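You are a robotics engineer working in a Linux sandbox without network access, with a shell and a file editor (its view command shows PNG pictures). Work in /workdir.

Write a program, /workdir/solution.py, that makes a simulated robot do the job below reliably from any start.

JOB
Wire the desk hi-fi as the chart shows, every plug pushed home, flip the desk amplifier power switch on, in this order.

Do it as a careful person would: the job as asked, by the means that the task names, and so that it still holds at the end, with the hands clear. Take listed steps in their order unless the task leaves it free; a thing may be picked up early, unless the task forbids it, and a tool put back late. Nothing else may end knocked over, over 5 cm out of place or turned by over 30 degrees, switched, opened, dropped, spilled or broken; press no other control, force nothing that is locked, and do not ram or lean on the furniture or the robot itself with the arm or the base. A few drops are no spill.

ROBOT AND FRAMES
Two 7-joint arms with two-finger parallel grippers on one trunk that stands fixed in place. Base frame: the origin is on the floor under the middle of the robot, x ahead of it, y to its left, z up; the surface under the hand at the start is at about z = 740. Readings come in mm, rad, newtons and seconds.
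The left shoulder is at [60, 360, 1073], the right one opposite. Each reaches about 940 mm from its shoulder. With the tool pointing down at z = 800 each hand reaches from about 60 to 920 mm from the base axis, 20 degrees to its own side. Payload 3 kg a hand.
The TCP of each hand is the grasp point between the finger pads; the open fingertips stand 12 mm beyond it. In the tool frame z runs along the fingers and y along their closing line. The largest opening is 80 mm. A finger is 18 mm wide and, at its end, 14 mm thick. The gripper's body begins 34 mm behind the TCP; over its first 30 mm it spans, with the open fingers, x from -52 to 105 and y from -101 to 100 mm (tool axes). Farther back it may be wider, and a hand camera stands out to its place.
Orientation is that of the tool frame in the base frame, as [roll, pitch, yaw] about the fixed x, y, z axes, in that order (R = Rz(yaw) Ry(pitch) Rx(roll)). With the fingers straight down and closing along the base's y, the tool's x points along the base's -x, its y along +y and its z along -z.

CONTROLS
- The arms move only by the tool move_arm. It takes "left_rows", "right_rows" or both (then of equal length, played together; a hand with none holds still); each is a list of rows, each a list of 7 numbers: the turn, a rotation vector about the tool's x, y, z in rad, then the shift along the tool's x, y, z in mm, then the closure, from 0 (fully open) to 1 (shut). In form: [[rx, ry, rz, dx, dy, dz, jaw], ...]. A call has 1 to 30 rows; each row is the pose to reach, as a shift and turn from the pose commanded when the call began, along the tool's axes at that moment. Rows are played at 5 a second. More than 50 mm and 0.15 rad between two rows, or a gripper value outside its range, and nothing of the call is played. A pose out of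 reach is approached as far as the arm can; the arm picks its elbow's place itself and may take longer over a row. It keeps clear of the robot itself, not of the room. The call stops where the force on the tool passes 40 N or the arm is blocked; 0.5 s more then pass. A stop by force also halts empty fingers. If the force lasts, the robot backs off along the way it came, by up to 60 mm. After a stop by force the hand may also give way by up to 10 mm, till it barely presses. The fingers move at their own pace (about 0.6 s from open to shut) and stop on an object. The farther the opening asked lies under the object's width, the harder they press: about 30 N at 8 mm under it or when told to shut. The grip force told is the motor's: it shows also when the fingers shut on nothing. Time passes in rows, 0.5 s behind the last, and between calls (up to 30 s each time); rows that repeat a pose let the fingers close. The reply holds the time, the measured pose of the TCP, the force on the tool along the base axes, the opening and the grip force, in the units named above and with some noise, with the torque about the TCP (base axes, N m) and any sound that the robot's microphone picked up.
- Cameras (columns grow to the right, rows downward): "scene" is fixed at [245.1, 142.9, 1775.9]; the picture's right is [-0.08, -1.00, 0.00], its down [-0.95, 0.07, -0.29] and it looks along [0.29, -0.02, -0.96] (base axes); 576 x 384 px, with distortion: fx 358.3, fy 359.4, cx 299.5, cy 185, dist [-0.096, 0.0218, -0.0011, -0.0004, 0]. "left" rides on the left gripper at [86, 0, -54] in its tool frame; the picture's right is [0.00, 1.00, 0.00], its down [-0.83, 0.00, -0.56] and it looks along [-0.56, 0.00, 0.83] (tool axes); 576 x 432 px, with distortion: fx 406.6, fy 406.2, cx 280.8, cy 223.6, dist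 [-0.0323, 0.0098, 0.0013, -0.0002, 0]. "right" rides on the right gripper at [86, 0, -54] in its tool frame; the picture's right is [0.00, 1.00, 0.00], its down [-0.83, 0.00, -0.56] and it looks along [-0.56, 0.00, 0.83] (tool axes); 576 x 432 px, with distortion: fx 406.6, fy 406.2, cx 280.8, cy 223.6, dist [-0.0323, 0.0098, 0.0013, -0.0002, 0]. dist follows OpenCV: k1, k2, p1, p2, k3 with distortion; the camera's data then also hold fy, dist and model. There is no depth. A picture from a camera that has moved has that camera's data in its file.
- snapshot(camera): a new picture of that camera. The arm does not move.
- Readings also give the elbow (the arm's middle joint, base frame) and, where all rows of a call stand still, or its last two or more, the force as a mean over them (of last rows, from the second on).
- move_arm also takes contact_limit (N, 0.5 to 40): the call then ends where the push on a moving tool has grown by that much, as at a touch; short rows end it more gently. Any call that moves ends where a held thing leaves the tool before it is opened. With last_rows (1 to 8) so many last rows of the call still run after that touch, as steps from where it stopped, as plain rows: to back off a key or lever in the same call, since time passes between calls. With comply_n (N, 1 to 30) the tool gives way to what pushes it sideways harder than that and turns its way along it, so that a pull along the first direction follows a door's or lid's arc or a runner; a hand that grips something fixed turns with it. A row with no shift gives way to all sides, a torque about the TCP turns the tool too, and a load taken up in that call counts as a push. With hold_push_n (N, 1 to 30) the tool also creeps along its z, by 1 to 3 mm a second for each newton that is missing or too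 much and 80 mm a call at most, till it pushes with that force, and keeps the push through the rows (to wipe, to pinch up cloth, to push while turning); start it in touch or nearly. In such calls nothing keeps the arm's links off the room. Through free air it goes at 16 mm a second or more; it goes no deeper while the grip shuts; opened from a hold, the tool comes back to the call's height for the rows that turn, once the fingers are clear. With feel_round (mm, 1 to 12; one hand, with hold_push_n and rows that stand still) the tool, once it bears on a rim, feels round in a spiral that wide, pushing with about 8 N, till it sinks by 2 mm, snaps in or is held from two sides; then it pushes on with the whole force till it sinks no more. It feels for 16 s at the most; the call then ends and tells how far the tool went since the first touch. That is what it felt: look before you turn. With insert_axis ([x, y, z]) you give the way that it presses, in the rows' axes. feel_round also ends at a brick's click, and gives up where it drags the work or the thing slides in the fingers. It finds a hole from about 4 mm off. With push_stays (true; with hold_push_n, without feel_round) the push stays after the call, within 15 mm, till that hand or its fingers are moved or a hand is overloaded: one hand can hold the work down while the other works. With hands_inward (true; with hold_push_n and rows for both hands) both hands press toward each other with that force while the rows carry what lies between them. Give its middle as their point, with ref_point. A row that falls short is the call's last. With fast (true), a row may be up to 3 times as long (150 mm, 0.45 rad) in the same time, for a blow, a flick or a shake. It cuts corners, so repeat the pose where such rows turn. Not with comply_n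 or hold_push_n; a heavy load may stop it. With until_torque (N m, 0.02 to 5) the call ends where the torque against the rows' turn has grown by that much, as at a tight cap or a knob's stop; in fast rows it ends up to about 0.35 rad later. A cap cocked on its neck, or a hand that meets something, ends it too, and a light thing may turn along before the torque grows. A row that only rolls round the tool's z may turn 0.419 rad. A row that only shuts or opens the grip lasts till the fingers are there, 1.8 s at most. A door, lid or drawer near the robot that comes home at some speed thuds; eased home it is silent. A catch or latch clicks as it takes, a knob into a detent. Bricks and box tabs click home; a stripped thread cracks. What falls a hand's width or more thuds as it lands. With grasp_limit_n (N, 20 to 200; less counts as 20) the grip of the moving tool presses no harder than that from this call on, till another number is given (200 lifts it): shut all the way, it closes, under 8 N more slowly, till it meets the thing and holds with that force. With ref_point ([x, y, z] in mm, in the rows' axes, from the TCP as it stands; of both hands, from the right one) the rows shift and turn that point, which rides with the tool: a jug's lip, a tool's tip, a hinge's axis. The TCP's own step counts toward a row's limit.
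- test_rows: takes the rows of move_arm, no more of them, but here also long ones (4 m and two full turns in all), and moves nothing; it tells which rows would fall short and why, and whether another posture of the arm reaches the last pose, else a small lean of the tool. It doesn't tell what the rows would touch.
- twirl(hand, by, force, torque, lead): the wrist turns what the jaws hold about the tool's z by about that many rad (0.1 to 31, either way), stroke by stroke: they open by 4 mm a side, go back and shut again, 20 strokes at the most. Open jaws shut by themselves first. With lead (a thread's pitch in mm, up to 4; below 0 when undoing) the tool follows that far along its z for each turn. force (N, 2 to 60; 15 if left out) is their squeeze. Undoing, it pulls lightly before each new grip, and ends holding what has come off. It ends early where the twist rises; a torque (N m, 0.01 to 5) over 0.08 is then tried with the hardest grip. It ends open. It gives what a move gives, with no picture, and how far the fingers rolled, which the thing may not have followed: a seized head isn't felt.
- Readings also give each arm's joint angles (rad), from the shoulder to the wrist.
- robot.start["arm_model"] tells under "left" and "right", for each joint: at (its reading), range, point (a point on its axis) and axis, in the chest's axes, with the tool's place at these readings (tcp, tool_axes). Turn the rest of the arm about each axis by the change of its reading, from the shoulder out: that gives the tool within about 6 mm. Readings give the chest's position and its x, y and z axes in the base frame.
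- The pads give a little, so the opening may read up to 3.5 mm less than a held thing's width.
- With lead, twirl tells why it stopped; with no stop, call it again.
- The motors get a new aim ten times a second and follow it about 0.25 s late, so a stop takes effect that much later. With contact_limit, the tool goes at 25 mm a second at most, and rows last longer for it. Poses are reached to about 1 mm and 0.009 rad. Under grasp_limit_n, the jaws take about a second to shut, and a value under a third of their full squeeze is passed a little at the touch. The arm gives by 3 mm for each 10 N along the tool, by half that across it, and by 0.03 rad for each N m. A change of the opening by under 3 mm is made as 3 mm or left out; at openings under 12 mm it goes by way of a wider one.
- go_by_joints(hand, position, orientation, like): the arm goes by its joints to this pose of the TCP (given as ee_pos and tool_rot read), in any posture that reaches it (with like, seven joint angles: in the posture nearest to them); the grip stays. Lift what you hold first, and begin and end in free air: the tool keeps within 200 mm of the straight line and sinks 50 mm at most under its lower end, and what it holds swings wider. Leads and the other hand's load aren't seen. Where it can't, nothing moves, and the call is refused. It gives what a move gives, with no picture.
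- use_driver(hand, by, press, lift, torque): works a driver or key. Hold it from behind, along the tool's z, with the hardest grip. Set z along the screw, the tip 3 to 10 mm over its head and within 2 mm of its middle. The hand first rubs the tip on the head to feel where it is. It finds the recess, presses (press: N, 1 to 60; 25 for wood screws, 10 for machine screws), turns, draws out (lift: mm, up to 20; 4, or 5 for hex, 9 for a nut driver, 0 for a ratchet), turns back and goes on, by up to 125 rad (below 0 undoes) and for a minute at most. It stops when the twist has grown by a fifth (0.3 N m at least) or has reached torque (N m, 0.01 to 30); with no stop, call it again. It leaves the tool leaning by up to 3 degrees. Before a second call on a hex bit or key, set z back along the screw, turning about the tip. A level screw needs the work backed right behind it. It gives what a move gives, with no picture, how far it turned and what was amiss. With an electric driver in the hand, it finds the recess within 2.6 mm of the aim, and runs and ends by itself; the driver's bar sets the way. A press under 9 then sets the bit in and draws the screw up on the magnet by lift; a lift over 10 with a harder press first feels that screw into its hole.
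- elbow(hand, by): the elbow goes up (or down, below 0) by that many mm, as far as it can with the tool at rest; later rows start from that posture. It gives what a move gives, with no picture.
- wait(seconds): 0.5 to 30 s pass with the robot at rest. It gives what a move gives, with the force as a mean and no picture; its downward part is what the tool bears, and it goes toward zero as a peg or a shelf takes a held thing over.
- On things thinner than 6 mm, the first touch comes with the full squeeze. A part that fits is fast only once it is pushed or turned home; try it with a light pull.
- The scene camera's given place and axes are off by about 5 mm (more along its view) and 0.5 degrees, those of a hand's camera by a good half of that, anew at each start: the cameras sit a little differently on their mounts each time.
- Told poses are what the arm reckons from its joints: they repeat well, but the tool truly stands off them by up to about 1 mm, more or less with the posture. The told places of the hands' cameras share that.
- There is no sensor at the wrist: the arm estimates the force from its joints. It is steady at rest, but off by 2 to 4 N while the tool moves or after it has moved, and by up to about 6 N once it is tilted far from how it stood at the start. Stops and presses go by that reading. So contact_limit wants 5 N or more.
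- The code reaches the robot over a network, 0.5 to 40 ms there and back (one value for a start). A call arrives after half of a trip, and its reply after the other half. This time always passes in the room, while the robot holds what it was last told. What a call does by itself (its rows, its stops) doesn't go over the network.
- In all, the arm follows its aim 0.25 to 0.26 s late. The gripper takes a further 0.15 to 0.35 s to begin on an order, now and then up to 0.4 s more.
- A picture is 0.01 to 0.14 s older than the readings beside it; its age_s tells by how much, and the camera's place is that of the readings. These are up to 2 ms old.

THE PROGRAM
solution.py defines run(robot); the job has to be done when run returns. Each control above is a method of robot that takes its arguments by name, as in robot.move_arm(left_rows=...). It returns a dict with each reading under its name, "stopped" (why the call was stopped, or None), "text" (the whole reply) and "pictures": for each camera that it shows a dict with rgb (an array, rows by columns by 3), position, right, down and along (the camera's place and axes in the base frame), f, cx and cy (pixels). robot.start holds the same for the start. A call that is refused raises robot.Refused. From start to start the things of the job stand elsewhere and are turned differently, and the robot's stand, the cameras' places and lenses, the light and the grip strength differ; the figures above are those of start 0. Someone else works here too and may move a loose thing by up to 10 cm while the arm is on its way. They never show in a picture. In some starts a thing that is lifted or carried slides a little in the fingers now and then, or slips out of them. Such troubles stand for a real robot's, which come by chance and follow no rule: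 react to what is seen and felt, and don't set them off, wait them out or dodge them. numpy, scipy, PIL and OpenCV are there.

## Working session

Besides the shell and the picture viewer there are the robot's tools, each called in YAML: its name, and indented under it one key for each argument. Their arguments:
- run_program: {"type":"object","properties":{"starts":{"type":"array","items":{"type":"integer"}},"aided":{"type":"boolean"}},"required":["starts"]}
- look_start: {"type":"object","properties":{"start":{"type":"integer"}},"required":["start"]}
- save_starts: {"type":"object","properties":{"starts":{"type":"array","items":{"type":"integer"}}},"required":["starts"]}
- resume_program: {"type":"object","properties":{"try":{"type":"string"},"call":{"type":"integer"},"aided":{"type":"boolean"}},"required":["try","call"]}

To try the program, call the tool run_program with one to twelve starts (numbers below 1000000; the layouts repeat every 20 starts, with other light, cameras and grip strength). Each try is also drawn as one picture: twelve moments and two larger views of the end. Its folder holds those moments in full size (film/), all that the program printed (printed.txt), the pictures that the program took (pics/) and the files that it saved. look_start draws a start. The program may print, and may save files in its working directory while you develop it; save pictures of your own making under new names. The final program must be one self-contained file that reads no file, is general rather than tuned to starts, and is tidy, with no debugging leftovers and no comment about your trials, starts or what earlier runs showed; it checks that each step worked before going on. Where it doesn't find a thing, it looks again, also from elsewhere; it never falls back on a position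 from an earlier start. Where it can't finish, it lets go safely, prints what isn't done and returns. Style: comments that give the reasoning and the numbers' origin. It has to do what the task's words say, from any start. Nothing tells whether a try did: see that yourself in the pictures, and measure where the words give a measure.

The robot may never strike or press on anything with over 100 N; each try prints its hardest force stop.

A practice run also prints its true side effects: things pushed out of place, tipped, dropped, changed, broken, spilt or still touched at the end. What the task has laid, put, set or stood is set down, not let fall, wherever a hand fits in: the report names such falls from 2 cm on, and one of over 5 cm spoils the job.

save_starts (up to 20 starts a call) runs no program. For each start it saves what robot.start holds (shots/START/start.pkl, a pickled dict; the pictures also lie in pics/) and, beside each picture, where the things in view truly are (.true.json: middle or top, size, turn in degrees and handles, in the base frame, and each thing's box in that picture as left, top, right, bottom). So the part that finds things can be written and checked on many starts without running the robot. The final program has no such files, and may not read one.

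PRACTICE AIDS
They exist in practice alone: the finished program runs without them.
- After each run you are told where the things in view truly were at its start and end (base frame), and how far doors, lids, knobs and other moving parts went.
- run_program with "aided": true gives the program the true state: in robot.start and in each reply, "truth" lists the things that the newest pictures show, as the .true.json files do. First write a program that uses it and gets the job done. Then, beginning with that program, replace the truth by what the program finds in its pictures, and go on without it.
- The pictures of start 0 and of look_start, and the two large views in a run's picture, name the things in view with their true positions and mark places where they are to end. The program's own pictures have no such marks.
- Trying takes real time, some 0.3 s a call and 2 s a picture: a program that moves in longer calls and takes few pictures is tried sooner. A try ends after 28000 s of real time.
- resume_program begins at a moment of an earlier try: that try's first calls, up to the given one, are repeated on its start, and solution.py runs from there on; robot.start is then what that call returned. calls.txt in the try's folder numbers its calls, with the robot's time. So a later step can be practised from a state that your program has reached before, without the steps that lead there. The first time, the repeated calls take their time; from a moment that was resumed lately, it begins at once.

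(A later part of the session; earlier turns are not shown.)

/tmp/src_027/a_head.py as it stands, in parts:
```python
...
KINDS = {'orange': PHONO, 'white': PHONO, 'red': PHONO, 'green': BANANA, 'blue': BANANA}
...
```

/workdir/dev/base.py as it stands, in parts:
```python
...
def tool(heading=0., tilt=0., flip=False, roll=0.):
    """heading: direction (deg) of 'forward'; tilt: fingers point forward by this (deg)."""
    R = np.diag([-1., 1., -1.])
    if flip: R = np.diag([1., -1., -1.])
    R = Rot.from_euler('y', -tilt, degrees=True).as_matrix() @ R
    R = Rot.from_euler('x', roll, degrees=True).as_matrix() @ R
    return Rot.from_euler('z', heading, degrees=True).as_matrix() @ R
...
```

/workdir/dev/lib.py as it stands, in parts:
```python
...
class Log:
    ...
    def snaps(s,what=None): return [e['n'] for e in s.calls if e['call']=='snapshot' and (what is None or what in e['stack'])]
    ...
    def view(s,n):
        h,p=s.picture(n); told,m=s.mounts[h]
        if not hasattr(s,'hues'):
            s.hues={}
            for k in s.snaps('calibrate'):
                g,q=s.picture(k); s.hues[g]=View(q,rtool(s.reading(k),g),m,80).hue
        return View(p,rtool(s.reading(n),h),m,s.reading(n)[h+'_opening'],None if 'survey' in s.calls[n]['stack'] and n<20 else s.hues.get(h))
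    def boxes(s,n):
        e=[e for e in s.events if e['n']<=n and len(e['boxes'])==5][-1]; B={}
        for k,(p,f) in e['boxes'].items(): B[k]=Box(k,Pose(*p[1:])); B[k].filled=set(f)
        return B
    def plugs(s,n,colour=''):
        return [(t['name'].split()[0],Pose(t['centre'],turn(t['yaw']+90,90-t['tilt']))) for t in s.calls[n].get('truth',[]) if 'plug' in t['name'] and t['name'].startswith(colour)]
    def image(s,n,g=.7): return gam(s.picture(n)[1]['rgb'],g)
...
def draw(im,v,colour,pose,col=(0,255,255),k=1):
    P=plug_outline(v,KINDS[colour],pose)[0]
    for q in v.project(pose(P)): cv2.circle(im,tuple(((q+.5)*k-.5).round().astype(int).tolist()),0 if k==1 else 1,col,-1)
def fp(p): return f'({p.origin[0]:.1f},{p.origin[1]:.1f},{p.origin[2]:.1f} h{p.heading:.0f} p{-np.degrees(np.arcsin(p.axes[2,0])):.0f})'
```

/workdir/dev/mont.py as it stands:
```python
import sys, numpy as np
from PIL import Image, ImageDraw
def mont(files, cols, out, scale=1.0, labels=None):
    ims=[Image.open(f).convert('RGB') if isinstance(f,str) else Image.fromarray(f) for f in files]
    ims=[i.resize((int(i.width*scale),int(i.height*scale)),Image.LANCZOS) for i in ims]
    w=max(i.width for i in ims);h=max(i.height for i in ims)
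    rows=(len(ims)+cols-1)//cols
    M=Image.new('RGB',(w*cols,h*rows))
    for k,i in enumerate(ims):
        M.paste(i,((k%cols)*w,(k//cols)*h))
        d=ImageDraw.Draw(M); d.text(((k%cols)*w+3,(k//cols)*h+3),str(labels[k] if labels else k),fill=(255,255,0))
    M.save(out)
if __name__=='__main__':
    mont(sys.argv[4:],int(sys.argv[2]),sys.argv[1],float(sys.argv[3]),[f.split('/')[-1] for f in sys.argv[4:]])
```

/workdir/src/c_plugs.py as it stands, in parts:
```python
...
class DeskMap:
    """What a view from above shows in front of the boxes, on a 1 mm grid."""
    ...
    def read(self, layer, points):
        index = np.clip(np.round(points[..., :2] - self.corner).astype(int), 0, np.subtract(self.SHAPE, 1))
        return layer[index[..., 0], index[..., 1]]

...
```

```bash
cd /workdir; cat src/e_arm.py
```

```text
# ---------------------------------------------------------------------------------------
# Moving
# ---------------------------------------------------------------------------------------

GIVE = 0.4      # mm that the arm yields to each N of a level push


class Setback(Exception):
    """A step did not work; the hand is got clear, and the job goes on with a new look."""


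class Snag(Setback):
    """A carried lead pulls on something."""


class Arm:
    """One arm with its gripper and camera."""

    def __init__(self, robot, side):
        self.robot, self.side, self.reading = robot, side, robot.start
        self.sign = 1 if side == 'left' else -1
        self.shoulder = np.add(robot.start['chest position'], robot.start['arm_model'][side]['point'][0])[:2]
        self.asked = self.opening
        told = robot.start['pictures'][side]
        axes = np.array([told['right'], told['down'], told['along']], float).T
        self.mount = self.told_mount = self.pose.inverse() @ Pose(told['position'], axes)
        self.hue = None         # of the desk, as this camera shows it
        self.load = ()          # points of the held plug in the tool frame
        self.snapped = False    # whether a snap or click has been heard since this was last cleared

    @property
    def pose(self):
        return Pose(self.reading[self.side + '_ee_pos'],
                    Rotation.from_euler('xyz', self.reading[self.side + '_tool_rot']).as_matrix())

    @property
    def opening(self):
        return float(self.reading[self.side + '_opening'])

    @property
    def force(self):
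        return np.array(self.reading[self.side + '_ft_force'], float)

    @property
    def squeezes(self):
        return self.reading[self.side + '_grasp_force'] > 5

    @property
    def joints(self):
        return np.array(self.reading[self.side + '_joint angles'], float)

    def rows(self, start, poses):
        steps = [start.inverse() @ pose for pose in poses]
        closure = float(np.clip(1 - self.asked / 80, 0, 1))
        return [[*Rotation.from_matrix(step.axes).as_rotvec().tolist(), *step.origin.tolist(), closure]
                for step in steps]

    def play(self, rows, **options):
        self.reading = self.robot.move_arm(**{self.side + '_rows': rows}, **options)
        self.snapped |= bool(re.search(r'heard:.*(snap|click)', self.reading['text']))
        if 'left the tool' in (self.reading['stopped'] or ''):
            self.load = ()
        return self.reading['stopped']

    def move(self, *poses, step=45.0, touch=None):
        """Go through the poses, easing into each, at `step` mm a row at most.

        With touch (N) the move ends at a contact and tells so; other stops are setbacks.
        """
        start = last = self.pose
        path = []
        for pose in poses:
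            shift, turning = distances(last, pose)
            shares = np.linspace(0, 1, 2 + int(1.5 * max(shift / step, turning / 0.14)))[1:]
            path += between(last, pose, shares if touch else shares * shares * (3 - 2 * shares))
            last = pose
        path += [last] * (not touch)       # a picture may be 0.14 s old, so end at rest
        while path:
            part, path = path[:30], path[30:]
            stopped = self.play(self.rows(start, part), **({'contact_limit': touch} if touch else {}))
            if stopped and touch and 'force' in stopped:
                return True
            if stopped:
                raise Setback(stopped)
            start = part[-1]
        shift, turning = distances(self.pose, last)
        if shift > 12 or turning > 0.1:
            raise Setback(f'the {self.side} hand fell short of its aim')
        return False

    def travel(self, boxes, goal, opening=None):
        """Go to a pose by a way that keeps the hand and its load off the boxes."""
        if not len(self.load) and self.pose.origin[2] < DESK + 120 and goal.origin[2] > DESK + 150:
            self.withdraw(boxes, DESK + 190)
        self.raise_elbow()
        self.asked = self.asked if opening is None else opening
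        points = np.vstack([hand_points(self.opening, self.load), hand_points(max(self.asked, self.opening))])
        way = route(boxes, self.pose, goal, points)
        if len(self.load):
            self.carry(*way)
        else:       # slowly among the boxes, in case one is not where it was seen
            self.move(*way, step=45.0 if min(self.pose.origin[2], goal.origin[2]) > DESK + 220 else 25.0)

    def catches(self, *poses, limit):
        """Move by feel; tells whether something held the hand back. Free, it reads within 4 of nothing."""
        resting = float(np.clip(self.force[2], 0, 3))       # on the desk; that comes off as the hand rises
        return self.move(*poses, step=20.0, touch=limit + resting) or self.force[2] < -6

    def carry(self, *poses, limit=9.0):
        """Move a lead. The lightest box slides from 12 on, and its front lifts from 8."""
        if self.catches(*poses, limit=limit):
            raise Snag('the lead has caught on something')

    def withdraw(self, boxes, height):
        """Rise from among the cords with open jaws.

        A cord can catch on the ledge above a pad; it comes off when the hand sinks and the jaws open wide.
        """
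        low = self.pose
        for back, opening in ((4, None), (15, 50), (40, 35), (0, 70), (25, PINCH_OPENING)):
            if opening:
                self.lower(low)
                if clearance(boxes, low(hand_points(opening))) > 0:
                    self.grip(opening)
            high = low.shifted(UP * (height - low.origin[2]) - back * ahead(low.heading))
            # Leaning high up near the shoulder, the arm folds to its limit and swings its elbow out.
            upright = tool_pose(high.origin, low.heading, 5)
            way = np.array([pose(hand_points(self.opening)) for pose in between(low, upright, np.linspace(0.1, 1, 10))])
            if not self.catches(upright if height > DESK + 150 and clearance(boxes, way).min() > 10 else high, limit=6.0):
                return
        self.lower(low)
        raise Setback(f'the {self.side} hand is caught in a cord')

    def raise_elbow(self):
        """Left alone, the elbow drifts outwards from move to move, and a wall stands 420 beside a speaker."""
        x, y = self.pose.origin[:2] - self.shoulder
        if abs((self.reading[self.side + '_elbow'][:2] - self.shoulder) @ [-y, x]) > 80 * np.hypot(x, y):
            self.reading = self.robot.elbow(hand=self.side, by=300)

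    def unwind(self, goal):
        """Go by joints to a pose high up, in the posture of the start: over many moves the joints wind up."""
        like = np.array(self.robot.start[self.side + '_joint angles'])
        if abs(self.joints - like)[[0, 2, 4]].max() > 0.9 and self.pose.origin[2] > DESK + 260:
            self.reading = self.robot.go_by_joints(
                hand=self.side, position=goal.origin.tolist(), like=like.tolist(),
                orientation=Rotation.from_matrix(goal.axes).as_euler('xyz').tolist())

    def reaches(self, *poses):
        """test_rows also counts on a wrist turned over, which the arm does not find on its way.

        Without that, the arm model lets the fingers lean outwards by 27 on the desk at 460
        from the shoulder, and by 0.08 less for each mm nearer, 0.09 more for each mm higher.
        """
        for pose in poses:
            outwards = pose.origin[:2] - self.shoulder
            reach = np.linalg.norm(outwards)
            lean = np.degrees(np.arcsin(pose.axes[:2, 2] @ outwards / reach))
            if lean > 27 + 0.08 * (reach - 460) + 0.09 * (pose.origin[2] - DESK - 15):
                return False
        text = self.robot.test_rows(**{self.side + '_rows': self.rows(self.pose, poses)})['text']
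        return text.startswith('every row is in reach')

    def jaws(self, opening):
        """Work the jaws alone; the rows outlast their delay (0.75 s) and their travel."""
        self.asked = opening
        stopped = self.play(self.rows(self.pose, [self.pose] * 4))
        if stopped and 'left the tool' not in stopped:      # that is told also of a plug that was only brushed
            raise Setback(stopped)

    def grip(self, opening):
        """Work the jaws among cords: by steps of 4, rising off whatever a fingertip rides up on.

        A cord wedged under a fingertip at full speed throws the hand up with over 100 N.
        """
        free, step = self.force[2], np.copysign(4, opening - self.opening)
        for part in np.arange(max(self.opening + step, 12), max(opening, 12), step):     # no small steps under 12
            self.jaws(part)
            if self.force[2] - free > 4:
                self.rise_off(free)
            elif self.opening > part + 1.5:     # they have met the plug
                break
        self.jaws(opening)

    def release(self, on_desk=True):
        self.load = ()
        (self.grip if on_desk else self.jaws)(max(self.opening + 13, PINCH_OPENING))

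    def rise_off(self, free):
        """Rise till the hand bears on nothing; `free` is the upward force read then."""
        for _ in range(5):
            self.move(self.pose.shifted(UP * (0.8 + 0.3 * max(self.force[2] - free, 0))))       # it gives 0.3 mm per N
            if self.force[2] - free < 3.5:
                return

    def lower(self, goal):
        """Go down to a pose, the last 18 mm by feel; tells how far above it the hand ended."""
        if self.pose.origin[2] > goal.origin[2] + 19:
            self.move(goal.shifted(18 * UP), step=20.0)
        free = self.force[2]
        if self.move(goal, step=5.0, touch=6.0) or self.force[2] - free > 3.5:
            self.rise_off(free)
        return self.pose.origin[2] - goal.origin[2]

    def push(self, inward, way, free, height):
        """Push in short steps till something snaps or clicks, then ease off.

        The hand goes no further than `way`, and pushes no harder than 28 over `free`: plugs
        and switches take 25 at most. A plug jams when it is cocked by 5, and the hand sinks
        as it pushes. So each step makes for `height` and gives way to side forces.
        """
        def beyond(force, limit):
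            return force - np.clip(force, -limit, limit)

        start, left = self.pose.origin, np.cross(UP, inward)
        for _ in range(50):
            force, rest = self.force - free, way - (self.pose.origin - start) @ inward
            if self.snapped or -force @ inward > 28 or rest < 0.5:
                break
            rise = np.clip(height - self.pose.origin[2], -2, 2) + GIVE * beyond(force[2], 6)
            try:
                self.move(self.pose.shifted(min(2.0, rest + 0.5, GIVE * (31 + force @ inward)) * inward
                                            + rise * UP + GIVE * beyond(force @ left, 2.5) * left))
            except Setback:
                if not self.snapped:        # the jolt of the snap itself can stop the arm
                    raise
        self.move(self.pose.shifted(0.8 * GIVE * ((self.force - free) @ inward) * inward))

    def view(self):
        picture = self.robot.snapshot(camera=self.side)['pictures'][self.side]
        return View(picture, self.pose, self.mount, self.opening, self.hue)
```

```bash
cd /workdir; sed -n 1,290p src/f_job.py
```

```text
# ---------------------------------------------------------------------------------------
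# The job
# ---------------------------------------------------------------------------------------

class Job:
    """A socket is named by (colour, name of its box)."""

    def __init__(self, robot):
        self.robot = robot
        self.arms = {side: Arm(robot, side) for side in ('left', 'right')}
        self.arm = self.arms['right']
        self.boxes = {}
        self.loose = {colour: [] for colour in CHART}       # where plugs were last seen lying
        self.edge = -np.inf             # x of the desk's front edge, once it has been seen
        self.troubles = Counter()       # setbacks so far, by socket
        self.entangled = set()          # sockets whose plug is to be drawn free by its cord first
        self.crowded = set()            # lying plugs that another lead may shift when that is moved
        self.failed_grasps = []
        self.missed_plug = Pose([0, 0, 0])
        self.picked_at = None
        self.switched_on = False

    # -- hands ---------------------------------------------------------------------------

    def park(self, arm):
        """High up before its own shoulder, out of the other hand's way."""
        rest = tool_pose([400, 390 * arm.sign, 1080], 0, 0)
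        if distances(arm.pose, rest)[0] > 20:
            arm.travel(self.boxes, rest, 80)
            self.attempt(arm.unwind, rest)
            arm.raise_elbow()

    def use(self, arm):
        self.arm = arm
        self.park(self.other_arm)
        return arm

    @property
    def other_arm(self):
        return self.arms['left' if self.arm.side == 'right' else 'right']

    def arm_for(self, place):
        """Both hands reach to 50 past the middle; more of the sockets lie on the left."""
        return self.arms['left' if place[1] > 20 else 'right']

    def get_clear(self):
        """After a setback: lay what is held back where it was, and rise off the desk by feel."""
        arm = self.arm
        if len(arm.load):
            self.attempt(self.set_down, self.picked_at)
        if arm.squeezes:
            arm.release()
        self.park(arm)

    # -- looking -------------------------------------------------------------------------

    def face_x(self, place):
        """x of the foremost box face within the hand's half width of a place."""
        gaps = {box: abs(box.pose.origin[1] - place[1]) - box.type.width / 2 for box in self.boxes.values()}
        return min(box.pose.origin[0] for box, gap in gaps.items() if gap <= max(100, min(gaps.values())))

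    def survey(self, names):
        """Find boxes from high up, where each camera sees 700 mm of the row; else from other places."""
        missing = list(names)
        for x, left_y, right_y in ((410, 300, -200), (470, 450, -330), (350, 200, -90)):
            views = []
            for side, y in (('right', right_y), ('left', left_y)):
                self.arms[side].travel(self.boxes, tool_pose([x, y, 1080], 0, 5), 80)
                views.append(self.arms[side].view())
            for name in list(missing):
                box = self.boxes.get(name) or Box(name, None)
                empty = [colour for colour in box.type.sockets if colour not in box.filled]
                pose = find_box(views, name, empty, [other for other in self.boxes.values() if other is not box])
                if pose:
                    box.pose, self.boxes[name] = pose, box
                    missing.remove(name)
            if not missing:
                return
        raise Setback('not found: ' + ', '.join(missing))

    def calibrate(self, arm):
        """Look at the desk and the pads against it; elsewhere if leads behind them spoil their outline."""
        for y in (300, 360, 420, 240):
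            y *= arm.sign
            arm.travel(self.boxes, tool_pose([self.face_x([0, y]) - 150, y, 900], 0, -30), 80)
            view = arm.view()
            arm.hue, mount = view.hue, calibrate_mount(view.picture, arm.told_mount, arm.opening)
            if mount:
                arm.mount = mount
                return
        print(f'The {arm.side} camera is used as told: its pads did not show clearly.')

    def look_down(self, place):
        """Map the desk from 320 above a place, and note the plugs. The hand stays 40 over the speakers."""
        arm = self.arm if place[1] * self.arm.sign > -70 else self.use(self.other_arm)
        poses = [tool_pose([x, place[1], DESK + 230], 0, -28)
                 for x in np.clip(place[0] + 35, 380, self.face_x(place) - 60) - np.arange(0, 200, 30)]
        pose = next(filter(arm.reaches, poses), None)
        if not pose:
            return None
        arm.travel(self.boxes, pose, 80)
        desk = DeskMap(arm.view(), self.boxes, place)
        self.edge = desk.edge or self.edge
        for colour in CHART:
            seen = desk.plugs(colour) if self.open_sockets(colour) else []
            places = [place, *(plug.origin for plug in seen)]
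            kept = [plug for plug in self.loose[colour]
                    if not desk.shows(plug) and np.linalg.norm((places - plug.origin)[:, :2], axis=1).min() > 30]
            self.loose[colour] = seen + kept
            self.crowded.update(plug for plug in seen for other, _ in self.open_sockets()
                                if other != colour and desk.crowds(other, colour, plug))
        return desk

    def look_for_plugs(self, offsets):
        """Look before the sockets, from left to right, for as long as a plug of their colour is missing."""
        places = []
        for offset, (colour, name) in itertools.product(offsets, self.open_sockets()):
            place = self.boxes[name].socket(colour).origin + [*offset, 0]
            if (len(self.loose[colour]) < len(self.open_sockets(colour))
                    and all(np.linalg.norm(place - other) > 100 for other in places)):
                places.append(place)
                self.look_down(place)

    def known_plugs(self):
        """The lying plug for each open socket, shared out so that no cord will cross itself."""
        known = {}
        for colour in CHART:
            sockets = self.open_sockets(colour)
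            plugs = self.loose[colour][:len(sockets)]
            if len(plugs) == 2:
                left = plugs[0].axes[:, 1] + plugs[1].axes[:, 1] + [0, 0.5, 0]
                plugs.sort(key=lambda plug: -plug.origin @ left)
            elif plugs:
                sockets.sort(key=lambda socket: distances(self.boxes[socket[1]].socket(colour), plugs[0])[0])
            known.update(zip(sockets, plugs))
        return known

    def look_at_socket(self, socket, aside=0.0):
        """From so near that what is left of the camera's error counts for little."""
        self.arm.travel(self.boxes, tool_pose(socket([-62, aside, 60]), socket.heading, 8),
                        None if len(self.arm.load) else 80)
        return self.arm.view()

    def locate_socket(self, colour, box):
        """Measure an empty socket anew, with the hand that will fill it; tells whether it showed."""
        for aside in (0, 25, -25):
            socket = measure_socket(self.look_at_socket(box.socket(colour), aside), box, colour)
            if socket:
                box.place(colour, socket)
                return True
        return False

    def locate_plug(self, colour, box):
        """The pose of the plug in a socket; None if the socket shows empty. The box is placed anew by either."""
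        for aside in (0, 25, -25):
            view = self.look_at_socket(box.socket(colour), aside)
            socket = measure_socket(view, box, colour)
            if socket:
                box.place(colour, socket)
                return None
            plug = fit_plugged(view, colour, box.seat(colour))
            if plug:
                x, y, _ = plug([KINDS[colour].seat, 0, 0])
                box.place(colour, Pose([x, y, SOCKET_HEIGHT], box.pose.axes))
                return plug
        return box.seat(colour)      # cords hide both; pressing will tell

    # -- moving plugs --------------------------------------------------------------------

    def failures(self, tool):
        """How often a grasp has failed at about this pose."""
        return sum(np.less(distances(failed, tool), (6, 0.16)).all() for failed in self.failed_grasps)

    def choose_grasp(self, desk, colour, plug, box):
        """The best grasp that a hand reaches, shunning those that have failed; else None."""
        def cost(grasp):
            return grasp.cost + 15 * self.failures(grasp.tool)

        # Reach depends on the hand's turn, so only the best grasp of each is asked about.
        grasps = sorted(plan_grasps(desk, colour, plug, box.seat(colour)), key=cost, reverse=True)
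        grasps = sorted({(*grasp.tool.axes[:, 2].round(3), grasp.firm): grasp for grasp in grasps}.values(), key=cost)
        at_socket = tool_pose(box.socket(colour)([-20, 0, 8]), box.pose.heading, KINDS[colour].tilt)
        for firm, arm, grasp in itertools.product((True, False), (self.arm, self.other_arm), grasps):
            poses = [grasp.tool.shifted(45 * UP), grasp.tool] + [at_socket] * firm
            if (grasp.firm or not firm) and self.use(arm).reaches(*poses):
                return grasp._replace(firm=firm)
        return None

    def take(self, colour, plug, grasp):
        """Grasp a lying plug; gives its pose in the tool frame, and whether the fingers got right down."""
        arm, kind, tool = self.arm, KINDS[colour], grasp.tool
        arm.travel(self.boxes, tool.shifted(UP * (HOVER - tool.origin[2])), max(grasp.opening, 40))
        # The plug may have been moved meanwhile. From here its side shows better than from
        # above, but a raised plug looks further ahead than it is.
        seen = fit_plug(arm.view(), colour, plug, (8, 4, 0, 6, 0), (1, 0.7, 1, 3, 1), doubts=(2, 3, 1, 5, 1))
        # If it is missed twice in one place, it has stayed there, under a cord or on its side.
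        if not seen and distances(plug, self.missed_plug)[0] > 15:
            self.missed_plug = plug
            raise Setback(f'the {colour} plug does not show where it was')
        x, y, _ = plug.inverse()((seen or plug).origin)
        shift = plug.axes @ [np.clip(x, -2, 1), y, 0]
        placed, tool = plug.shifted(shift), tool.shifted(shift)
        arm.jaws(grasp.opening)
        self.failed_grasps.append(tool)
        if tool([0, 0, 12.2])[2] + arm.lower(tool) > DESK + 12:
            raise Setback(f'the fingers met something above the {colour} plug')
        arm.grip(0)
        # The pads give, so a plug reads up to 3.5 under its width.
        if not kind.width - 4 < arm.opening < kind.width + 1:
            arm.grip(grasp.opening)
            raise Setback(f'the fingers did not close squarely on the {colour} plug')
        self.failed_grasps.pop()
        self.loose[colour].remove(plug)
        along = (placed.origin - arm.pose.origin) @ ahead(arm.pose.heading)
        x, y, _ = arm.pose.origin + along * ahead(arm.pose.heading)
        held = arm.pose.inverse() @ Pose([x, y, LYING], turn(arm.pose.heading))
        arm.load, self.picked_at = [held(part) for part in plug_parts(kind)], arm.pose
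        return held, arm.pose.origin[2] < tool.origin[2] + 2

    def lift(self, height, covered):
        """Up to a height, first backing out from under a cord, a box's edge or a plug in it."""
        arm = self.arm
        points = hand_points(arm.opening, arm.load)
        for back in (30, 50) if covered else (0, 15, 30, 50):
            out = arm.pose.shifted(-back * ahead(arm.pose.heading) + UP * min(back, 5))
            rise = between(out, out.shifted(UP * (height - out.origin[2])), np.linspace(0, 1, 8))
            if clearance(self.boxes, np.array([pose(points) for pose in rise])).min() > 4:
                break
        arm.carry(*[out] * (back > 0), rise[-1], limit=6.5)

    def set_down(self, tool):
        """Lay the held plug on the desk and let go of it."""
        arm = self.arm
        if arm.pose.origin[2] > tool.origin[2] + 15:
            arm.travel(self.boxes, tool.shifted(30 * UP))
        arm.lower(tool.shifted(UP))
        arm.release()
        arm.withdraw(self.boxes, HOVER)

    def drag(self, desk, colour, plug, box):
        """Draw a plug to a free spot by its cord, under any that lie over it; False if there is no way."""
        drags = sorted(plan_drags(desk, colour, plug, box.seat(colour)), key=lambda drag: self.failures(drag[1]))
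        for arm, (opening, pinch, *way) in itertools.product((self.arm, self.other_arm), drags):
            if self.use(arm).reaches(pinch.shifted(45 * UP), pinch, *way):
                break
        else:
            return False
        arm.travel(self.boxes, pinch.shifted(UP * (HOVER - pinch.origin[2])), opening)
        self.failed_grasps.append(pinch)
        if arm.lower(pinch) > 3:
            raise Setback(f'the fingers met something above the {colour} cord')
        arm.grip(0)
        if arm.opening < 0.4:
            raise Setback(f'the fingers missed the {colour} cord')
        self.loose[colour].clear()
        arm.carry(*way)
        self.failed_grasps.pop()
        self.set_down(way[-1].shifted(-4 * UP))
        return True

    # -- plugging in ---------------------------------------------------------------------

    def measure_hold(self, colour, box, held, aside):
        """The plug's pose in the fingers, seen before its socket against the desk; None if hidden.

        The plug points down here, its tip still some 10 over the cords that hang from sockets.
        """
        arm, socket = self.arm, box.socket(colour)
        x = min(socket.origin[0], self.face_x(socket.origin) + 10) - 100
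        arm.travel(self.boxes, tool_pose([x, socket.origin[1] + aside, HOVER + 12], socket.heading, -12))
        view = arm.view()
        plug = fit_held_plug(view, colour, view.tool @ held)
        return plug and view.tool.inverse() @ plug

    def feel_in(self, kind, home, rise, beyond):
        """Bring the held plug's pin to its hole, aiming `rise` higher, and push, to `beyond` past home at most.

        Tells whether it went in; if not, the hand backs off.
        """
        def gap():
            return (home.origin - arm.pose.origin) @ inward

        arm, inward, aim, height = self.arm, ahead(home.heading), home.shifted(rise * UP), home.origin[2] + 0.5
        arm.travel(self.boxes, aim.shifted(-(kind.pin + 22) * inward))
        arm.carry(aim.shifted(-(kind.pin + 8) * inward))
        free, arm.snapped = arm.force, False
        # The face's distance is the least sure of all measures, to about 5.
        arm.move(aim.shifted(min(beyond, 5) * inward), step=1.5, touch=6.0)
        # A socket grips the last 0.7 of a pin, so a touch at its full length is one on the rim.
        if gap() < 0.95 * kind.pin:
```

```bash
cd /workdir; sed -n 290,560p src/f_job.py
```

```text
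        if gap() < 0.95 * kind.pin:
            arm.push(inward, gap() + beyond, free, height)
        if not arm.snapped and gap() > 0.6 * kind.pin:
            sank = arm.play(arm.rows(arm.pose, [arm.pose] * 10), hold_push_n=10, feel_round=4,
                            insert_axis=(inward @ arm.pose.axes).tolist())
            arm.push(inward, min(gap() + beyond, np.inf if sank else 7), free, height)
        if not arm.snapped and gap() < 0.6 * kind.pin and gap() + beyond > 2:       # jammed, mostly by drooping
            arm.push(inward, gap() + beyond, free, height + 2)
        return arm.snapped or beyond < 0 and gap() + beyond < 2

    def insert(self, colour, box, gripped, ringed):
        """Put the held plug into its socket and let go of it; False if it will not go in as it is held.

        Within the ring of another lead it goes straight there, so as not to lift that ring.
        """
        arm, kind = self.arm, KINDS[colour]
        for go, (aside, rise) in enumerate(((0, 0), (15, -2), (-15, 2))):
            if go:      # a failed push may have shifted the box
                self.locate_socket(colour, box)
            held = self.measure_hold(colour, box, gripped, aside) if go or not ringed else None
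            if arm.opening < kind.width - 4:
                arm.load = ()
                raise Setback(f'the {colour} plug slipped out of the fingers')
            if not held and go:     # it has turned; at first it may only be a cord lying across that hides it
                break
            held, seat = held or gripped, box.seat(colour)
            arm.load = [held(part) for part in plug_parts(kind)]
            home = seat @ held.inverse()
            hand = home(hand_points(arm.opening))
            room = clearance(self.boxes, hand)
            if room < -kind.spare or home(HAND_HULL)[:, 2].min() < DESK + 15:
                break
            # If the hand would meet a box first, it stops short, and the plug is pressed home afterwards.
            entered = self.feel_in(kind, home, rise, headway(self.boxes, box, hand) if room > 0.5 else room - 1.5)
            slid = max((arm.pose.origin - home.origin) @ seat.axes[:, 0], 0)
            box.pose = box.pose.shifted(slid * seat.axes[:, 0])
            # A plug that withstands a light pull is in its socket, if not yet home.
            if entered or arm.move(arm.pose.shifted(-25 * seat.axes[:, 0]), step=2.5, touch=7.0):
                box.filled.add(colour)
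                self.let_go()
                return True
        return False

    def let_go(self):
        arm = self.arm
        arm.release(on_desk=False)
        arm.withdraw(self.boxes, arm.pose.origin[2] + 30)

    def press_home(self, colour, box, plug, rise):
        """Push on the back of a plug's body, the fingers shut on its strain relief; tells whether it was there."""
        arm, kind, inward = self.arm, KINDS[colour], box.pose.axes[:, 0]
        # The fingers' leading corners, 13 ahead of the TCP and 8 under it, come down 3 behind the body.
        back = plug([kind.rear - 3, 0, 0])
        tool = tool_pose(back - 13 * inward + 7 * UP, box.pose.heading, kind.tilt)
        arm.travel(self.boxes, tool.shifted(30 * UP), 24)
        if arm.lower(tool) > 4:
            raise Setback(f'the fingers met something above the {colour} plug')
        arm.snapped = False
        arm.jaws(0)
        found, start = arm.opening > 0.4, arm.pose.origin
        if found:
            # Held level, the plug has the 3 and up to its pin's length to go before the box slides.
            way = min(3 + kind.pin + SLIDE, headway(self.boxes, box, tool(hand_points(arm.opening))))
            arm.push(inward, way, arm.force, start[2] + SOCKET_HEIGHT - back[2] + rise)
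            box.pose = box.pose.shifted(max((arm.pose.origin - start) @ inward - 3, 0) * inward)
        self.let_go()
        return found

    def confirm(self, colour, box, snapped=True):
        """See that a plug is in its socket, and press it till it has snapped; strike it off if it has gone.

        The last 3 of its way do not show, but a plug that withstands four straight presses is home.
        """
        for rise in (0.5, 2.5, -1.5, 1.5, None):
            plug = self.locate_plug(colour, box)
            if plug and (snapped or rise is None):
                return
            if not (plug and self.press_home(colour, box, plug, rise)):
                box.filled.remove(colour)
                raise Setback(f'the {colour} plug is not in the {box.name}')
            snapped = self.arm.snapped

    def check_empty(self, colour, box):
        """Measure a socket before its plug is touched: a setback may have shifted the box or left the plug in it."""
        if self.locate_socket(colour, box):
            return
        if fit_plugged(self.look_at_socket(box.socket(colour)), colour, box.seat(colour)):
            box.filled.add(colour)
            self.loose[colour].clear()
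            self.confirm(colour, box, False)
        else:
            self.survey([box.name])
        raise Setback(f'the {colour} socket of the {box.name} did not show empty')

    def connect(self, desk, colour, plug, box, grasp):
        """Take a plug to its socket, or to a free spot if it does not sit firmly enough for that."""
        held, deep = self.take(colour, plug, grasp)
        firm = grasp.firm and deep
        ringed = firm and is_ringed(hanging_cords(self.boxes, filled_sockets(self.boxes)), plug.origin)
        self.lift(SOCKET_HEIGHT + 8 if ringed else HOVER, grasp.covered)
        if firm and self.insert(colour, box, held, ringed):
            return self.confirm(colour, box, self.arm.snapped)
        spots = [spot @ held.inverse() for spot in free_spots(desk, colour, plug, box.seat(colour))[:10]]
        self.set_down(next(filter(self.arm.reaches, spots), self.picked_at))
        if firm:
            raise Setback(f'the {colour} plug would not go in as it was held')

    # -- the steps in their order --------------------------------------------------------

    def open_sockets(self, colour=None):
        """The empty sockets from left to right, of one colour or of all."""
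        sockets = [(own, box.name) for box in self.boxes.values() for own in box.type.sockets
                   if own not in box.filled and colour in (own, None)]
        return sorted(sockets, key=lambda socket: -self.boxes[socket[1]].socket(socket[0]).origin[1])

    def recover_plugs(self):
        """No plug lies where plugs should: search more widely, and last in the sockets themselves."""
        self.look_for_plugs([(-130, 0), (-260, 0), (-130, -160), (-130, 160), (-280, -190), (-280, 190)])
        if self.known_plugs():
            return
        colour, name = min(self.open_sockets(), key=lambda socket: self.troubles[socket])
        self.troubles[colour, name] += 1
        self.use(self.arm_for(self.boxes[name].socket(colour).origin))
        self.check_empty(colour, self.boxes[name])
        raise Setback(f'no {colour} plug is to be seen')

    def wire_next(self):
        """Fill the socket that least hinders the rest; if no plug lies free, move one to where it will."""
        def in_view(key):
            return bool(desk and desk.centres(plugs[key]))

        def cost(key):
            # The long blue cord can hang over the desk's edge, and a nudge then sends it all to the floor.
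            urgency = 3 * (key[0] == 'blue') * ramp(plugs[key].origin[0] - self.edge, 140, 50)
            urgency += 2.5 * (plugs[key] in self.crowded and not put_off[key])
            # Each look changes the costs a little, so a plug in view is favoured more with every look.
            return (hindrances[key] - urgency + 0.5 * self.troubles[key] + put_off[key]
                    + 0.15 * (1 + looks[key]) * (not in_view(key)))

        self.look_for_plugs([(-150, -80), (-260, -80)])
        desk, put_off, looks = None, Counter(), Counter()
        for _ in range(30):
            plugs = self.known_plugs()
            if not plugs:
                return self.recover_plugs()
            hindrances = rank_sockets(self.boxes, plugs)
            socket = min(plugs, key=cost)
            colour, box, plug = socket[0], self.boxes[socket[1]], plugs[socket]
            seat = box.seat(colour).origin
            if not in_view(socket):
                looks[socket] += 1
                self.use(self.arm_for(seat))
                for aside in (0, 55, -55):      # a cord that hangs over a plug hides it only from straight above
                    desk = self.look_down(plug.origin + [0, aside, 0])
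                    if socket in self.known_plugs():
                        break
                else:
                    self.troubles[socket] += 1
                continue
            self.use(self.arm_for(seat))
            grasp = self.choose_grasp(desk, colour, plug, box)
            if not grasp:
                self.use(self.arm_for(seat))
            stuck = (not grasp or socket in self.entangled
                     or is_trapped(hanging_cords(self.boxes, filled_sockets(self.boxes)), plug.origin, seat))
            # Moving a plug to a free spot is one more handling; drawing it there often needs a second.
            extra, first = 3.0 if stuck else 1.5 * (not grasp.firm), not put_off[socket]
            put_off[socket] += extra
            if extra and first:
                continue
            try:
                self.entangled.discard(socket)
                self.troubles[socket] += bool(extra)
                if grasp and grasp.firm or np.linalg.norm(plug.origin - seat) < 55:
                    self.check_empty(colour, box)
                if stuck and self.drag(desk, colour, plug, box):
                    return
                if grasp:
                    return self.connect(desk, colour, plug, box, grasp)
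            except Setback as trouble:
                self.troubles[socket] += 1
                if not stuck and (isinstance(trouble, Snag) or self.troubles[socket] % 3 == 0):
                    self.entangled.add(socket)
                raise
        raise Setback('no plug can be got at')

    def check_wiring(self):
        """Look at every plug once more: a later cord may have pulled at it."""
        for box in sorted(self.boxes.values(), key=lambda box: -box.pose.origin[1]):
            for colour in sorted(box.filled, key=lambda colour: -box.type.sockets[colour]):
                self.use(self.arm_for(box.socket(colour).origin))
                self.confirm(colour, box)

    def lamp_is_lit(self):
        """Lit, the pilot lamp's 95 mm2 outshine the desk; unlit, all round it is darker by 0.5."""
        amplifier = self.boxes['amplifier'].pose
        view = self.look_at_socket(amplifier @ Pose(SWITCH_PIVOT - [20, 0, 0]))
        around = amplifier(LAMP + grid(np.arange(-10, 11), np.arange(-10, 11), [0]))
        return (view.tone_at(around)[:, 2] > 0.1).sum() > 30

    def flip_switch(self):
        """Push the lever away with the back of a shut finger, till it clicks.

        The hand is turned a quarter, so that its width does not meet the right speaker.
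        """
        amplifier = self.boxes['amplifier'].pose
        pivot, inward = amplifier(SWITCH_PIVOT), amplifier.axes[:, 0]
        arm = self.use(self.arm_for(pivot))
        if not self.lamp_is_lit():
            # The fingertips pass 8 over the pivot and meet the lever with the TCP 20 before it.
            start = tool_pose(pivot - 27 * inward + 20.5 * UP, amplifier.heading - 90, 0)
            arm.travel(self.boxes, start.shifted(-40 * inward + 15 * UP), 0)
            arm.move(start, step=15.0)
            arm.snapped = False
            arm.push(inward, 25, arm.force, start.origin[2])
            arm.move(start.shifted(-20 * inward + 15 * UP), step=15.0)
            if not self.lamp_is_lit():
                raise Setback('the pilot lamp has not come on')
        self.switched_on = True

    def step(self):
        if len(self.boxes) < len(BOX_TYPES):
            self.survey([name for name in BOX_TYPES if name not in self.boxes])
        for arm in self.arms.values():
            if arm.hue is None:
                self.calibrate(arm)
        if self.open_sockets():
            self.wire_next()
        else:
            self.check_wiring()
            self.flip_switch()

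    def attempt(self, action, *arguments):
        try:
            action(*arguments)
            return True
        except (Setback, self.robot.Refused) as trouble:
            print('Setback:', trouble)
            return False

    def run(self):
        setbacks = 0
        for _ in range(60):     # twelve steps would do; the rest is for moving plugs and new tries
            if self.switched_on or setbacks >= 20:
                break
            if not self.attempt(self.step):
                setbacks += 1
                self.attempt(self.get_clear)
        for arm in self.arms.values():
            self.attempt(self.park, arm)
        for colour, name in self.open_sockets():
            print(f'Not done: the {colour} plug is not in the {name}.')
        print('Wired and switched on.' if self.switched_on else 'Not done: the amplifier is not switched on.')


def run(robot):
    Job(robot).run()
```

```bash
cd /workdir; cat /tmp/det.py; cat /tmp/t.sh; cat dev/lib.py; cat dev/wrap.py; cat dev/m_fault.py; cat dev/m_full.py; cat dev/resume.py
```

```text
import sys,os
exec(open('/workdir/dev/lib.py').read())
from multiprocessing import Pool
def job(r):
    L=Log(r[5:]); out=[]; tot=0
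    N=L.snaps('look_down'); N=[n for n in N if n<520][::2]
    for n in N:
        B=L.boxes(n); v=L.view(n); d=DeskMap(v,B,v.tool.origin)
        for c in KINDS:
            if sum(c in b.filled for b in B.values())==2: continue
            T=[p for _,p in L.plugs(n,c) if p.origin[2]<770]; S=d.plugs(c)
            for p in S:
                tot+=1
                e=min([(np.linalg.norm((p.origin-t.origin)[:2]),abs(wrap(p.heading-t.heading))) for t in T] or [(999,0)])
                if e[0]>8 or e[1]>15: out.append(f'#{n} FALSE {c} {fp(p)} {np.round(e)}')
            for t in T:
                if d.shows(t) and not any(np.linalg.norm((p.origin-t.origin)[:2])<8 for p in S): out.append(f'#{n} miss {c} {fp(t)}')
    return r[5:],tot,out
if __name__=='__main__':
    R=[r for r in sorted(sum([glob.glob('runs/'+a) for a in sys.argv[1:]],[])) if os.path.exists(r+'/log.pkl')]
    for r,t,o in Pool(2).imap(job,R): print(r,t,o[:6],len(o),flush=True)
#!/bin/bash
# compact trace
cd /workdir
sed -e 's/; the commanded pose.*$//' -e 's/stopped in row [0-9]* (\(.\)[a-z]* hand)/\1/' -e 's/,747.0//g' -e 's/ p-\?0)/)/g' -e 's/\.[0-9]\([,) ]\)/\1/g' -e 's/the force on the tool changed by as much as was asked/touch/' -e 's/, / /g' runs/$1/trace.txt | grep -v -e " connect " -e " wire_next " -e " insert " -e " get_clear" -e "None \['heard: snap" -e "feel_in'\] .: touch" -e "feel_in .*-> True" -e "locate_plug .*-> P" -e "take .*True\]" -e "measure_hold .*-> P" | sed -E -e 's/^(#[0-9-]+ take) .* (->|!!)/\1 \2/' -e 's/^(#[0-9-]+ (measure_hold|feel_in)) .* (->|!!)/\1 \3/' -e 's/ choose_grasp \./ CG/' -e 's/measure_hold/mh/' -e 's/^ +//' -e 's/^#([0-9]+)-[0-9]+/#\1/' -e 's/G\((c[0-9]+) P\([-0-9,]+ /G(\1 (/' | cut -c1-130 | awk '{if ($0 ~ / CG /) printf "\n"; printf "%s | ", $0}'; echo
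import sys, glob, pickle, json, re
sys.path.insert(0,'/workdir/dev')
exec(compile(''.join(open(f).read() for f in sorted(glob.glob('/workdir/src/[a-z]_*.py'))),'SRC','exec'))
from mont import mont
_A=np.arcsin(.5627)
NOM=Pose([86,0,-54],np.array([[0,1,0],[-np.cos(_A),0,-np.sin(_A)],[-np.sin(_A),0,np.cos(_A)]]).T)
def rtool(r,h): return Pose(r[h+'_ee_pos'],Rotation.from_euler('xyz',r[h+'_tool_rot']).as_matrix())
TN={'amplifier':'desk amplifier','converter':'desk converter','player':'desk disc player','left speaker':'left desk speaker','right speaker':'right desk speaker'}
def true_boxes(things):
    T={t['name']:t for t in things}; out={}
    for n,k in TN.items():
        if k in T:
            h=T[k]['yaw']+90; o=np.array(T[k]['centre'])-75*ahead(h); o[2]=SOCKET_HEIGHT; out[n]=Pose(o,turn(h))
    sw=T.get('desk amplifier power switch')
    if sw and 'amplifier' not in out:
        h=np.degrees(np.arctan2(-sw['axis'][0],sw['axis'][1])); out['amplifier']=Pose(np.array(sw['pivot'])-turn(h)@SWITCH_PIVOT,turn(h))
    return out
def gam(im,g=.7): return (255*(np.nan_to_num(im).clip(0,255)/255.)**g).astype(np.uint8)
class Log:
    def __init__(s,run):
        s.dir=sorted(glob.glob(f'/workdir/runs/{run}'))[-1]; L=pickle.load(open(s.dir+'/log.pkl','rb'))
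        s.calls=[e for e in L if 'call' in e]; s.events=[e for e in L if 'event' in e]
        s.mounts={h:[Pose(*m[1:]) for m in ms] for h,ms in s.events[-1]['mounts'].items()} if s.events else None
    def reading(s,n,key='left_ee_pos'):
        while key not in s.calls[n]: n-=1
        return s.calls[n]
    def snaps(s,what=None): return [e['n'] for e in s.calls if e['call']=='snapshot' and (what is None or what in e['stack'])]
    def picture(s,n):
        (h,p),=s.calls[n]['pictures'].items(); return h,{**p,'rgb':cv2.imdecode(p['rgb'],1)}
    def view(s,n):
        h,p=s.picture(n); told,m=s.mounts[h]
        if not hasattr(s,'hues'):
            s.hues={}
            for k in s.snaps('calibrate'):
                g,q=s.picture(k); s.hues[g]=View(q,rtool(s.reading(k),g),m,80).hue
        return View(p,rtool(s.reading(n),h),m,s.reading(n)[h+'_opening'],None if 'survey' in s.calls[n]['stack'] and n<20 else s.hues.get(h))
    def boxes(s,n):
        e=[e for e in s.events if e['n']<=n and len(e['boxes'])==5][-1]; B={}
        for k,(p,f) in e['boxes'].items(): B[k]=Box(k,Pose(*p[1:])); B[k].filled=set(f)
        return B
    def plugs(s,n,colour=''):
        return [(t['name'].split()[0],Pose(t['centre'],turn(t['yaw']+90,90-t['tilt']))) for t in s.calls[n].get('truth',[]) if 'plug' in t['name'] and t['name'].startswith(colour)]
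    def image(s,n,g=.7): return gam(s.picture(n)[1]['rgb'],g)
def unp(x): return Pose(*x[1:]) if isinstance(x,tuple) and x[0]=='pose' else x
def draw(im,v,colour,pose,col=(0,255,255),k=1):
    P=plug_outline(v,KINDS[colour],pose)[0]
    for q in v.project(pose(P)): cv2.circle(im,tuple(((q+.5)*k-.5).round().astype(int).tolist()),0 if k==1 else 1,col,-1)
def fp(p): return f'({p.origin[0]:.1f},{p.origin[1]:.1f},{p.origin[2]:.1f} h{p.heading:.0f} p{-np.degrees(np.arcsin(p.axes[2,0])):.0f})'


# ======== development wrapper ========
import pickle as _pk, time as _tm, traceback as _tb, functools as _ft
_LOG=[]; _OUT=open('trace.txt','w'); _STATE={}
def _say(*a): print(*a,file=_OUT,flush=True)
def _fmt(x):
    if isinstance(x,Pose): return f'P({x.origin[0]:.1f},{x.origin[1]:.1f},{x.origin[2]:.1f} h{x.heading:.0f} p{-np.degrees(np.arcsin(x.axes[2,0])):.0f})'
    if isinstance(x,Box): return x.name
    if isinstance(x,Grasp): return f'G(c{x.cost:.0f} {_fmt(x.tool)} o{x.opening:.0f} {"F" if x.firm else "loose"}{" cov" if x.covered else ""})'
    if isinstance(x,(tuple,list)): return '['+' '.join(_fmt(y) for y in x[:4])+']'
    if isinstance(x,(float,np.floating)): return f'{x:.1f}'
    if isinstance(x,np.ndarray): return str(x.round(1)) if x.size<5 else '.'
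    if isinstance(x,(str,int,bool,np.bool_,type(None))): return str(x)
    return '.'
class _Robot:
    def __init__(s,r): s.r=r; s.start=r.start; s.Refused=r.Refused; s.n=0; s.truth={}
    def __getattr__(s,name):
        def call(**k):
            out=getattr(s.r,name)(**k); s.n+=1
            e={a:b for a,b in out.items() if a!='pictures'}; e['call']=name; e['n']=s.n; e['stack']=list(_STACK)
            e['pictures']={c:{a:(cv2.imencode('.png',b)[1] if a=='rgb' else b) for a,b in p.items()} for c,p in out.get('pictures',{}).items()}
            e['args']={a:b for a,b in k.items() if 'rows' not in a}
            _LOG.append(e)
            if name!='test_rows' and (out.get('stopped') or 'heard' in out['text']):
                extra=[l for l in out['text'].split('\n') if l.startswith(('heard','the '))]
                _say(f'   #{s.n} {_STACK[-1:]} {str(out.get("stopped"))[:150]} {extra}')
            elif name=='test_rows' and not out['text'].startswith('every'): _say(f'   #{s.n} reach: {out["text"][:110]}')
            return out
        return call
_STACK=[]
def _trace(owner,name,quiet=False):
    f=getattr(owner,name)
    @_ft.wraps(f)
    def g(self,*a,**k):
        _STACK.append(name); n0=_STATE['r'].n
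        try: out=f(self,*a,**k)
        except Setback as e: _say(f'#{n0}-{_STATE["r"].n} {name} {" ".join(_fmt(x) for x in a)} !! {e}'); raise
        finally: _STACK.pop()
        if not quiet: _say(f'#{n0}-{_STATE["r"].n} {name} {" ".join(_fmt(x) for x in a)} -> {_fmt(out)}')
        _LOG.append({'event':name,'n':_STATE['r'].n,'args':[_plain(x) for x in a],'out':_plain(out),'side':_STATE['job'].arm.side,
                     'boxes':{n:(_plain(b.pose),{c:_plain(b.seat(c)) for c in b.filled}) for n,b in _STATE['job'].boxes.items()},
                     'loose':{c:[_plain(p) for p in l] for c,l in _STATE['job'].loose.items()},'mounts':{n:(_plain(x.told_mount),_plain(x.mount)) for n,x in _STATE['job'].arms.items()}})
        return out
    setattr(owner,name,g)
def _plain(x):
    if isinstance(x,Pose): return ('pose',x.origin,x.axes)
    if isinstance(x,Box): return x.name
    if isinstance(x,(tuple,list)): return [_plain(y) for y in x]
    return x if isinstance(x,(float,int,str,bool,np.ndarray,np.generic)) else None
for _n in TRACED:
    if hasattr(Job,_n): _trace(Job,_n,_n in QUIET)
_push0=Arm.push
def _push(self,inward,way,free,height):
    n0=_STATE['r'].n; _STACK.append('push')
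    try: out=_push0(self,inward,way,free,height)
    finally: _STACK.pop()
    F=[round(float((free-np.array(e[self.side+'_ft_force']))@inward)) for e in _LOG if 'call' in e and e['n']>=n0 and self.side+'_ft_force' in e]
    _say(f'   push {F} {self.snapped}'); return out
Arm.push=_push
def run(robot):
    r=_STATE['r']=_Robot(robot); t0=_tm.time()
    _LOG.append({'call':'start','n':0,'stack':[],**{a:b for a,b in robot.start.items() if a!='pictures'},'pictures':{}})
    try:
        job=_STATE['job']=Job(r)
        MAIN(job)
    except Exception: print(_tb.format_exc()[-1500:]); _say(_tb.format_exc())
    finally:
        _pk.dump(_LOG,open('log.pkl','wb'))
        print('calls',r.n,'robot time',max(e.get('time',0) for e in _LOG),'real',round(_tm.time()-t0))
import random as _rd
def MAIN(job):
    rng=_rd.Random(int(job.robot.start['left_ee_pos'][0]*10))
    take0,check0=Job.take,Job.check_empty
    done=Counter()
    def take(self,colour,plug,grasp):
        if done['p']<4 and rng.random()<0.4:
            done['p']+=1
            d=rng.choice([6,10,15,25,50,90])*ahead(rng.uniform(0,360))
            new=plug.shifted(d); tool=grasp.tool.shifted(d)
            if clearance(self.boxes,tool(hand_points(grasp.opening)))>3:
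                _say('FAULT plug',colour,d.round()); l=self.loose[colour]; l[l.index(plug)]=new
                plug,grasp=new,grasp._replace(tool=tool)
        return take0(self,colour,plug,grasp)
    def check(self,colour,box):
        if done['b']<2 and rng.random()<0.25:
            done['b']+=1
            d=rng.choice([20,40,70,100])*ahead(rng.uniform(90,270)); box.pose=box.pose.shifted(d); _say('FAULT box',box.name,d.round())
        return check0(self,colour,box)
    Job.take,Job.check_empty=take,check
    job.run()
def MAIN(job):
    setbacks=0
    for _ in range(30):
        if job.switched_on or setbacks>=6: break
        if not job.attempt(job.step): setbacks+=1; job.attempt(job.get_clear)
    for arm in job.arms.values(): job.attempt(job.park,arm)
    print('ON' if job.switched_on else ['NOT DONE']+job.open_sockets())
# python3 dev/resume.py RUN n [main.py]: a solution.py that goes on with the job from that call
import sys,subprocess
exec(open('/workdir/dev/lib.py').read())
L=Log(sys.argv[1]); n=int(sys.argv[2]); B=L.boxes(n); L.view(L.snaps()[-1])
P=lambda p:f'Pose({p.origin.tolist()},np.array({p.axes.tolist()}))'
s='''
def _init(self,robot,side):
    self.robot,self.side,self.reading=robot,side,robot.start; self.sign=1 if side=='left' else -1; self.shoulder=np.array([60,360*self.sign]); self.asked=self.opening; self.load=(); self.snapped=False
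    self.told_mount,self.mount,self.hue,robot.start[side+'_joint angles0']=_ARMS[side]
Arm.__init__=_init
'''
s+='_ARMS={'+','.join(f"'{h}':({P(L.mounts[h][0])},{P(L.mounts[h][1])},np.array({L.hues[h].tolist()}),0)" for h in('left','right'))+'}\n'
s+='def SETUP(job):\n'
for k,b in B.items(): s+=f"    job.boxes['{k}']=Box('{k}',{P(b.pose)}); job.boxes['{k}'].filled=set({sorted(b.filled)})\n"
side=[e for e in L.events if e['n']<=n][-1]['side']
s+=f"    job.arm=job.arms['{side}']\n"
for h in('left','right'): s+=f"    job.robot.start=dict(job.robot.start); job.robot.start['{h}_joint angles']={list(L.calls[0][h+'_joint angles'])}\n"
main=open(sys.argv[3] if len(sys.argv)>3 else '/workdir/dev/m_full.py').read().replace('def MAIN(job):\n','def MAIN(job):\n    SETUP(job)\n')
open('/tmp/m_res.py','w').write(s+main); subprocess.run(['python3','/workdir/dev/build.py','/tmp/m_res.py'])
```

```bash
cd /workdir; cat > /tmp/v1.py <<'E'
exec(open('/workdir/dev/lib.py').read())
ims=[]
for r,n in (('027_start22',162),('028_start47',386)):
    L=Log(r)
    N=[k for k in L.snaps('look_down') if abs(k-n)<40]; print(r,N)
    n=min(N,key=lambda k:abs(k-n))
    v=L.view(n); B=L.boxes(n); d=DeskMap(v,B,v.tool.origin); im=L.image(n).copy()
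    for c in KINDS:
        for p in d.plugs(c): draw(im,v,c,p); print(c,fp(p))
    print([(c,fp(p)) for c,p in L.plugs(n)]); print({k:(fp(b.pose),b.filled) for k,b in B.items()})
    ims.append(im)
cv2.imwrite('view/a.png',np.hstack(ims)[...,::-1])
E
python3 /tmp/v1.py
```

```text
027_start22 [126, 129, 162, 166]
white (612.0,203.2,747.0 h56 p-0)
red (680.3,82.8,747.0 h-5 p-0)
green (730.5,-124.8,747.0 h35 p-0)
[('orange', '(661.0,391.0,747.0 h-24 p0)'), ('orange', '(621.0,299.0,747.0 h-24 p0)'), ('white', '(613.0,204.0,747.0 h56 p-0)'), ('white', '(720.0,61.0,776.0 h1 p-1)'), ('red', '(682.0,82.0,747.0 h-5 p0)'), ('red', '(720.0,20.0,776.0 h0 p-1)'), ('blue', '(674.0,475.0,747.0 h-11 p0)'), ('blue', '(723.0,-48.0,776.0 h-1 p0)'), ('green', '(723.0,-123.0,776.0 h-1 p0)'), ('green', '(640.0,-230.0,747.0 h-12 p0)')]
{'amplifier': ('(736.6,-42.7,776.3 h2 p-0)', {'white', 'green', 'blue', 'red'}), 'converter': ('(722.0,186.0,776.3 h-0 p-0)', set()), 'player': ('(750.0,352.0,776.3 h-0 p-0)', set()), 'left speaker': ('(734.0,498.0,776.3 h-0 p-0)', set()), 'right speaker': ('(718.0,-268.0,776.3 h-0 p-0)', set())}
028_start47 [348, 351, 390, 393, 396, 399, 402, 405, 408, 412, 416, 419, 422, 425]
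orange (617.6,80.2,747.0 h-49 p-0)
orange (574.1,68.5,747.0 h-10 p-0)
white (640.6,156.3,747.0 h75 p-0)
red (578.8,0.6,747.0 h9 p-0)
[('orange', '(618.0,79.0,747.0 h-49 p1)'), ('orange', '(575.0,68.0,747.0 h-10 p0)'), ('white', '(642.0,156.0,747.0 h73 p1)'), ('white', '(633.0,-35.0,776.0 h-1 p0)'), ('red', '(580.0,0.0,747.0 h9 p-0)'), ('red', '(632.0,-78.0,776.0 h2 p-0)'), ('blue', '(638.0,-145.0,776.0 h-0 p-0)'), ('green', '(637.0,-220.0,776.0 h-0 p-0)'), ('green', '(622.0,-363.0,776.0 h-4 p0)')]
{'amplifier': ('(648.3,-140.3,776.3 h2 p-0)', {'white', 'red', 'blue', 'green'}), 'converter': ('(646.0,80.0,776.3 h2 p-0)', set()), 'player': ('(644.0,246.0,776.3 h-0 p-0)', set()), 'left speaker': ('(624.5,394.1,776.3 h5 p-0)', {'blue'}), 'right speaker': ('(633.9,-363.9,776.3 h-3 p-0)', {'green'})}
```

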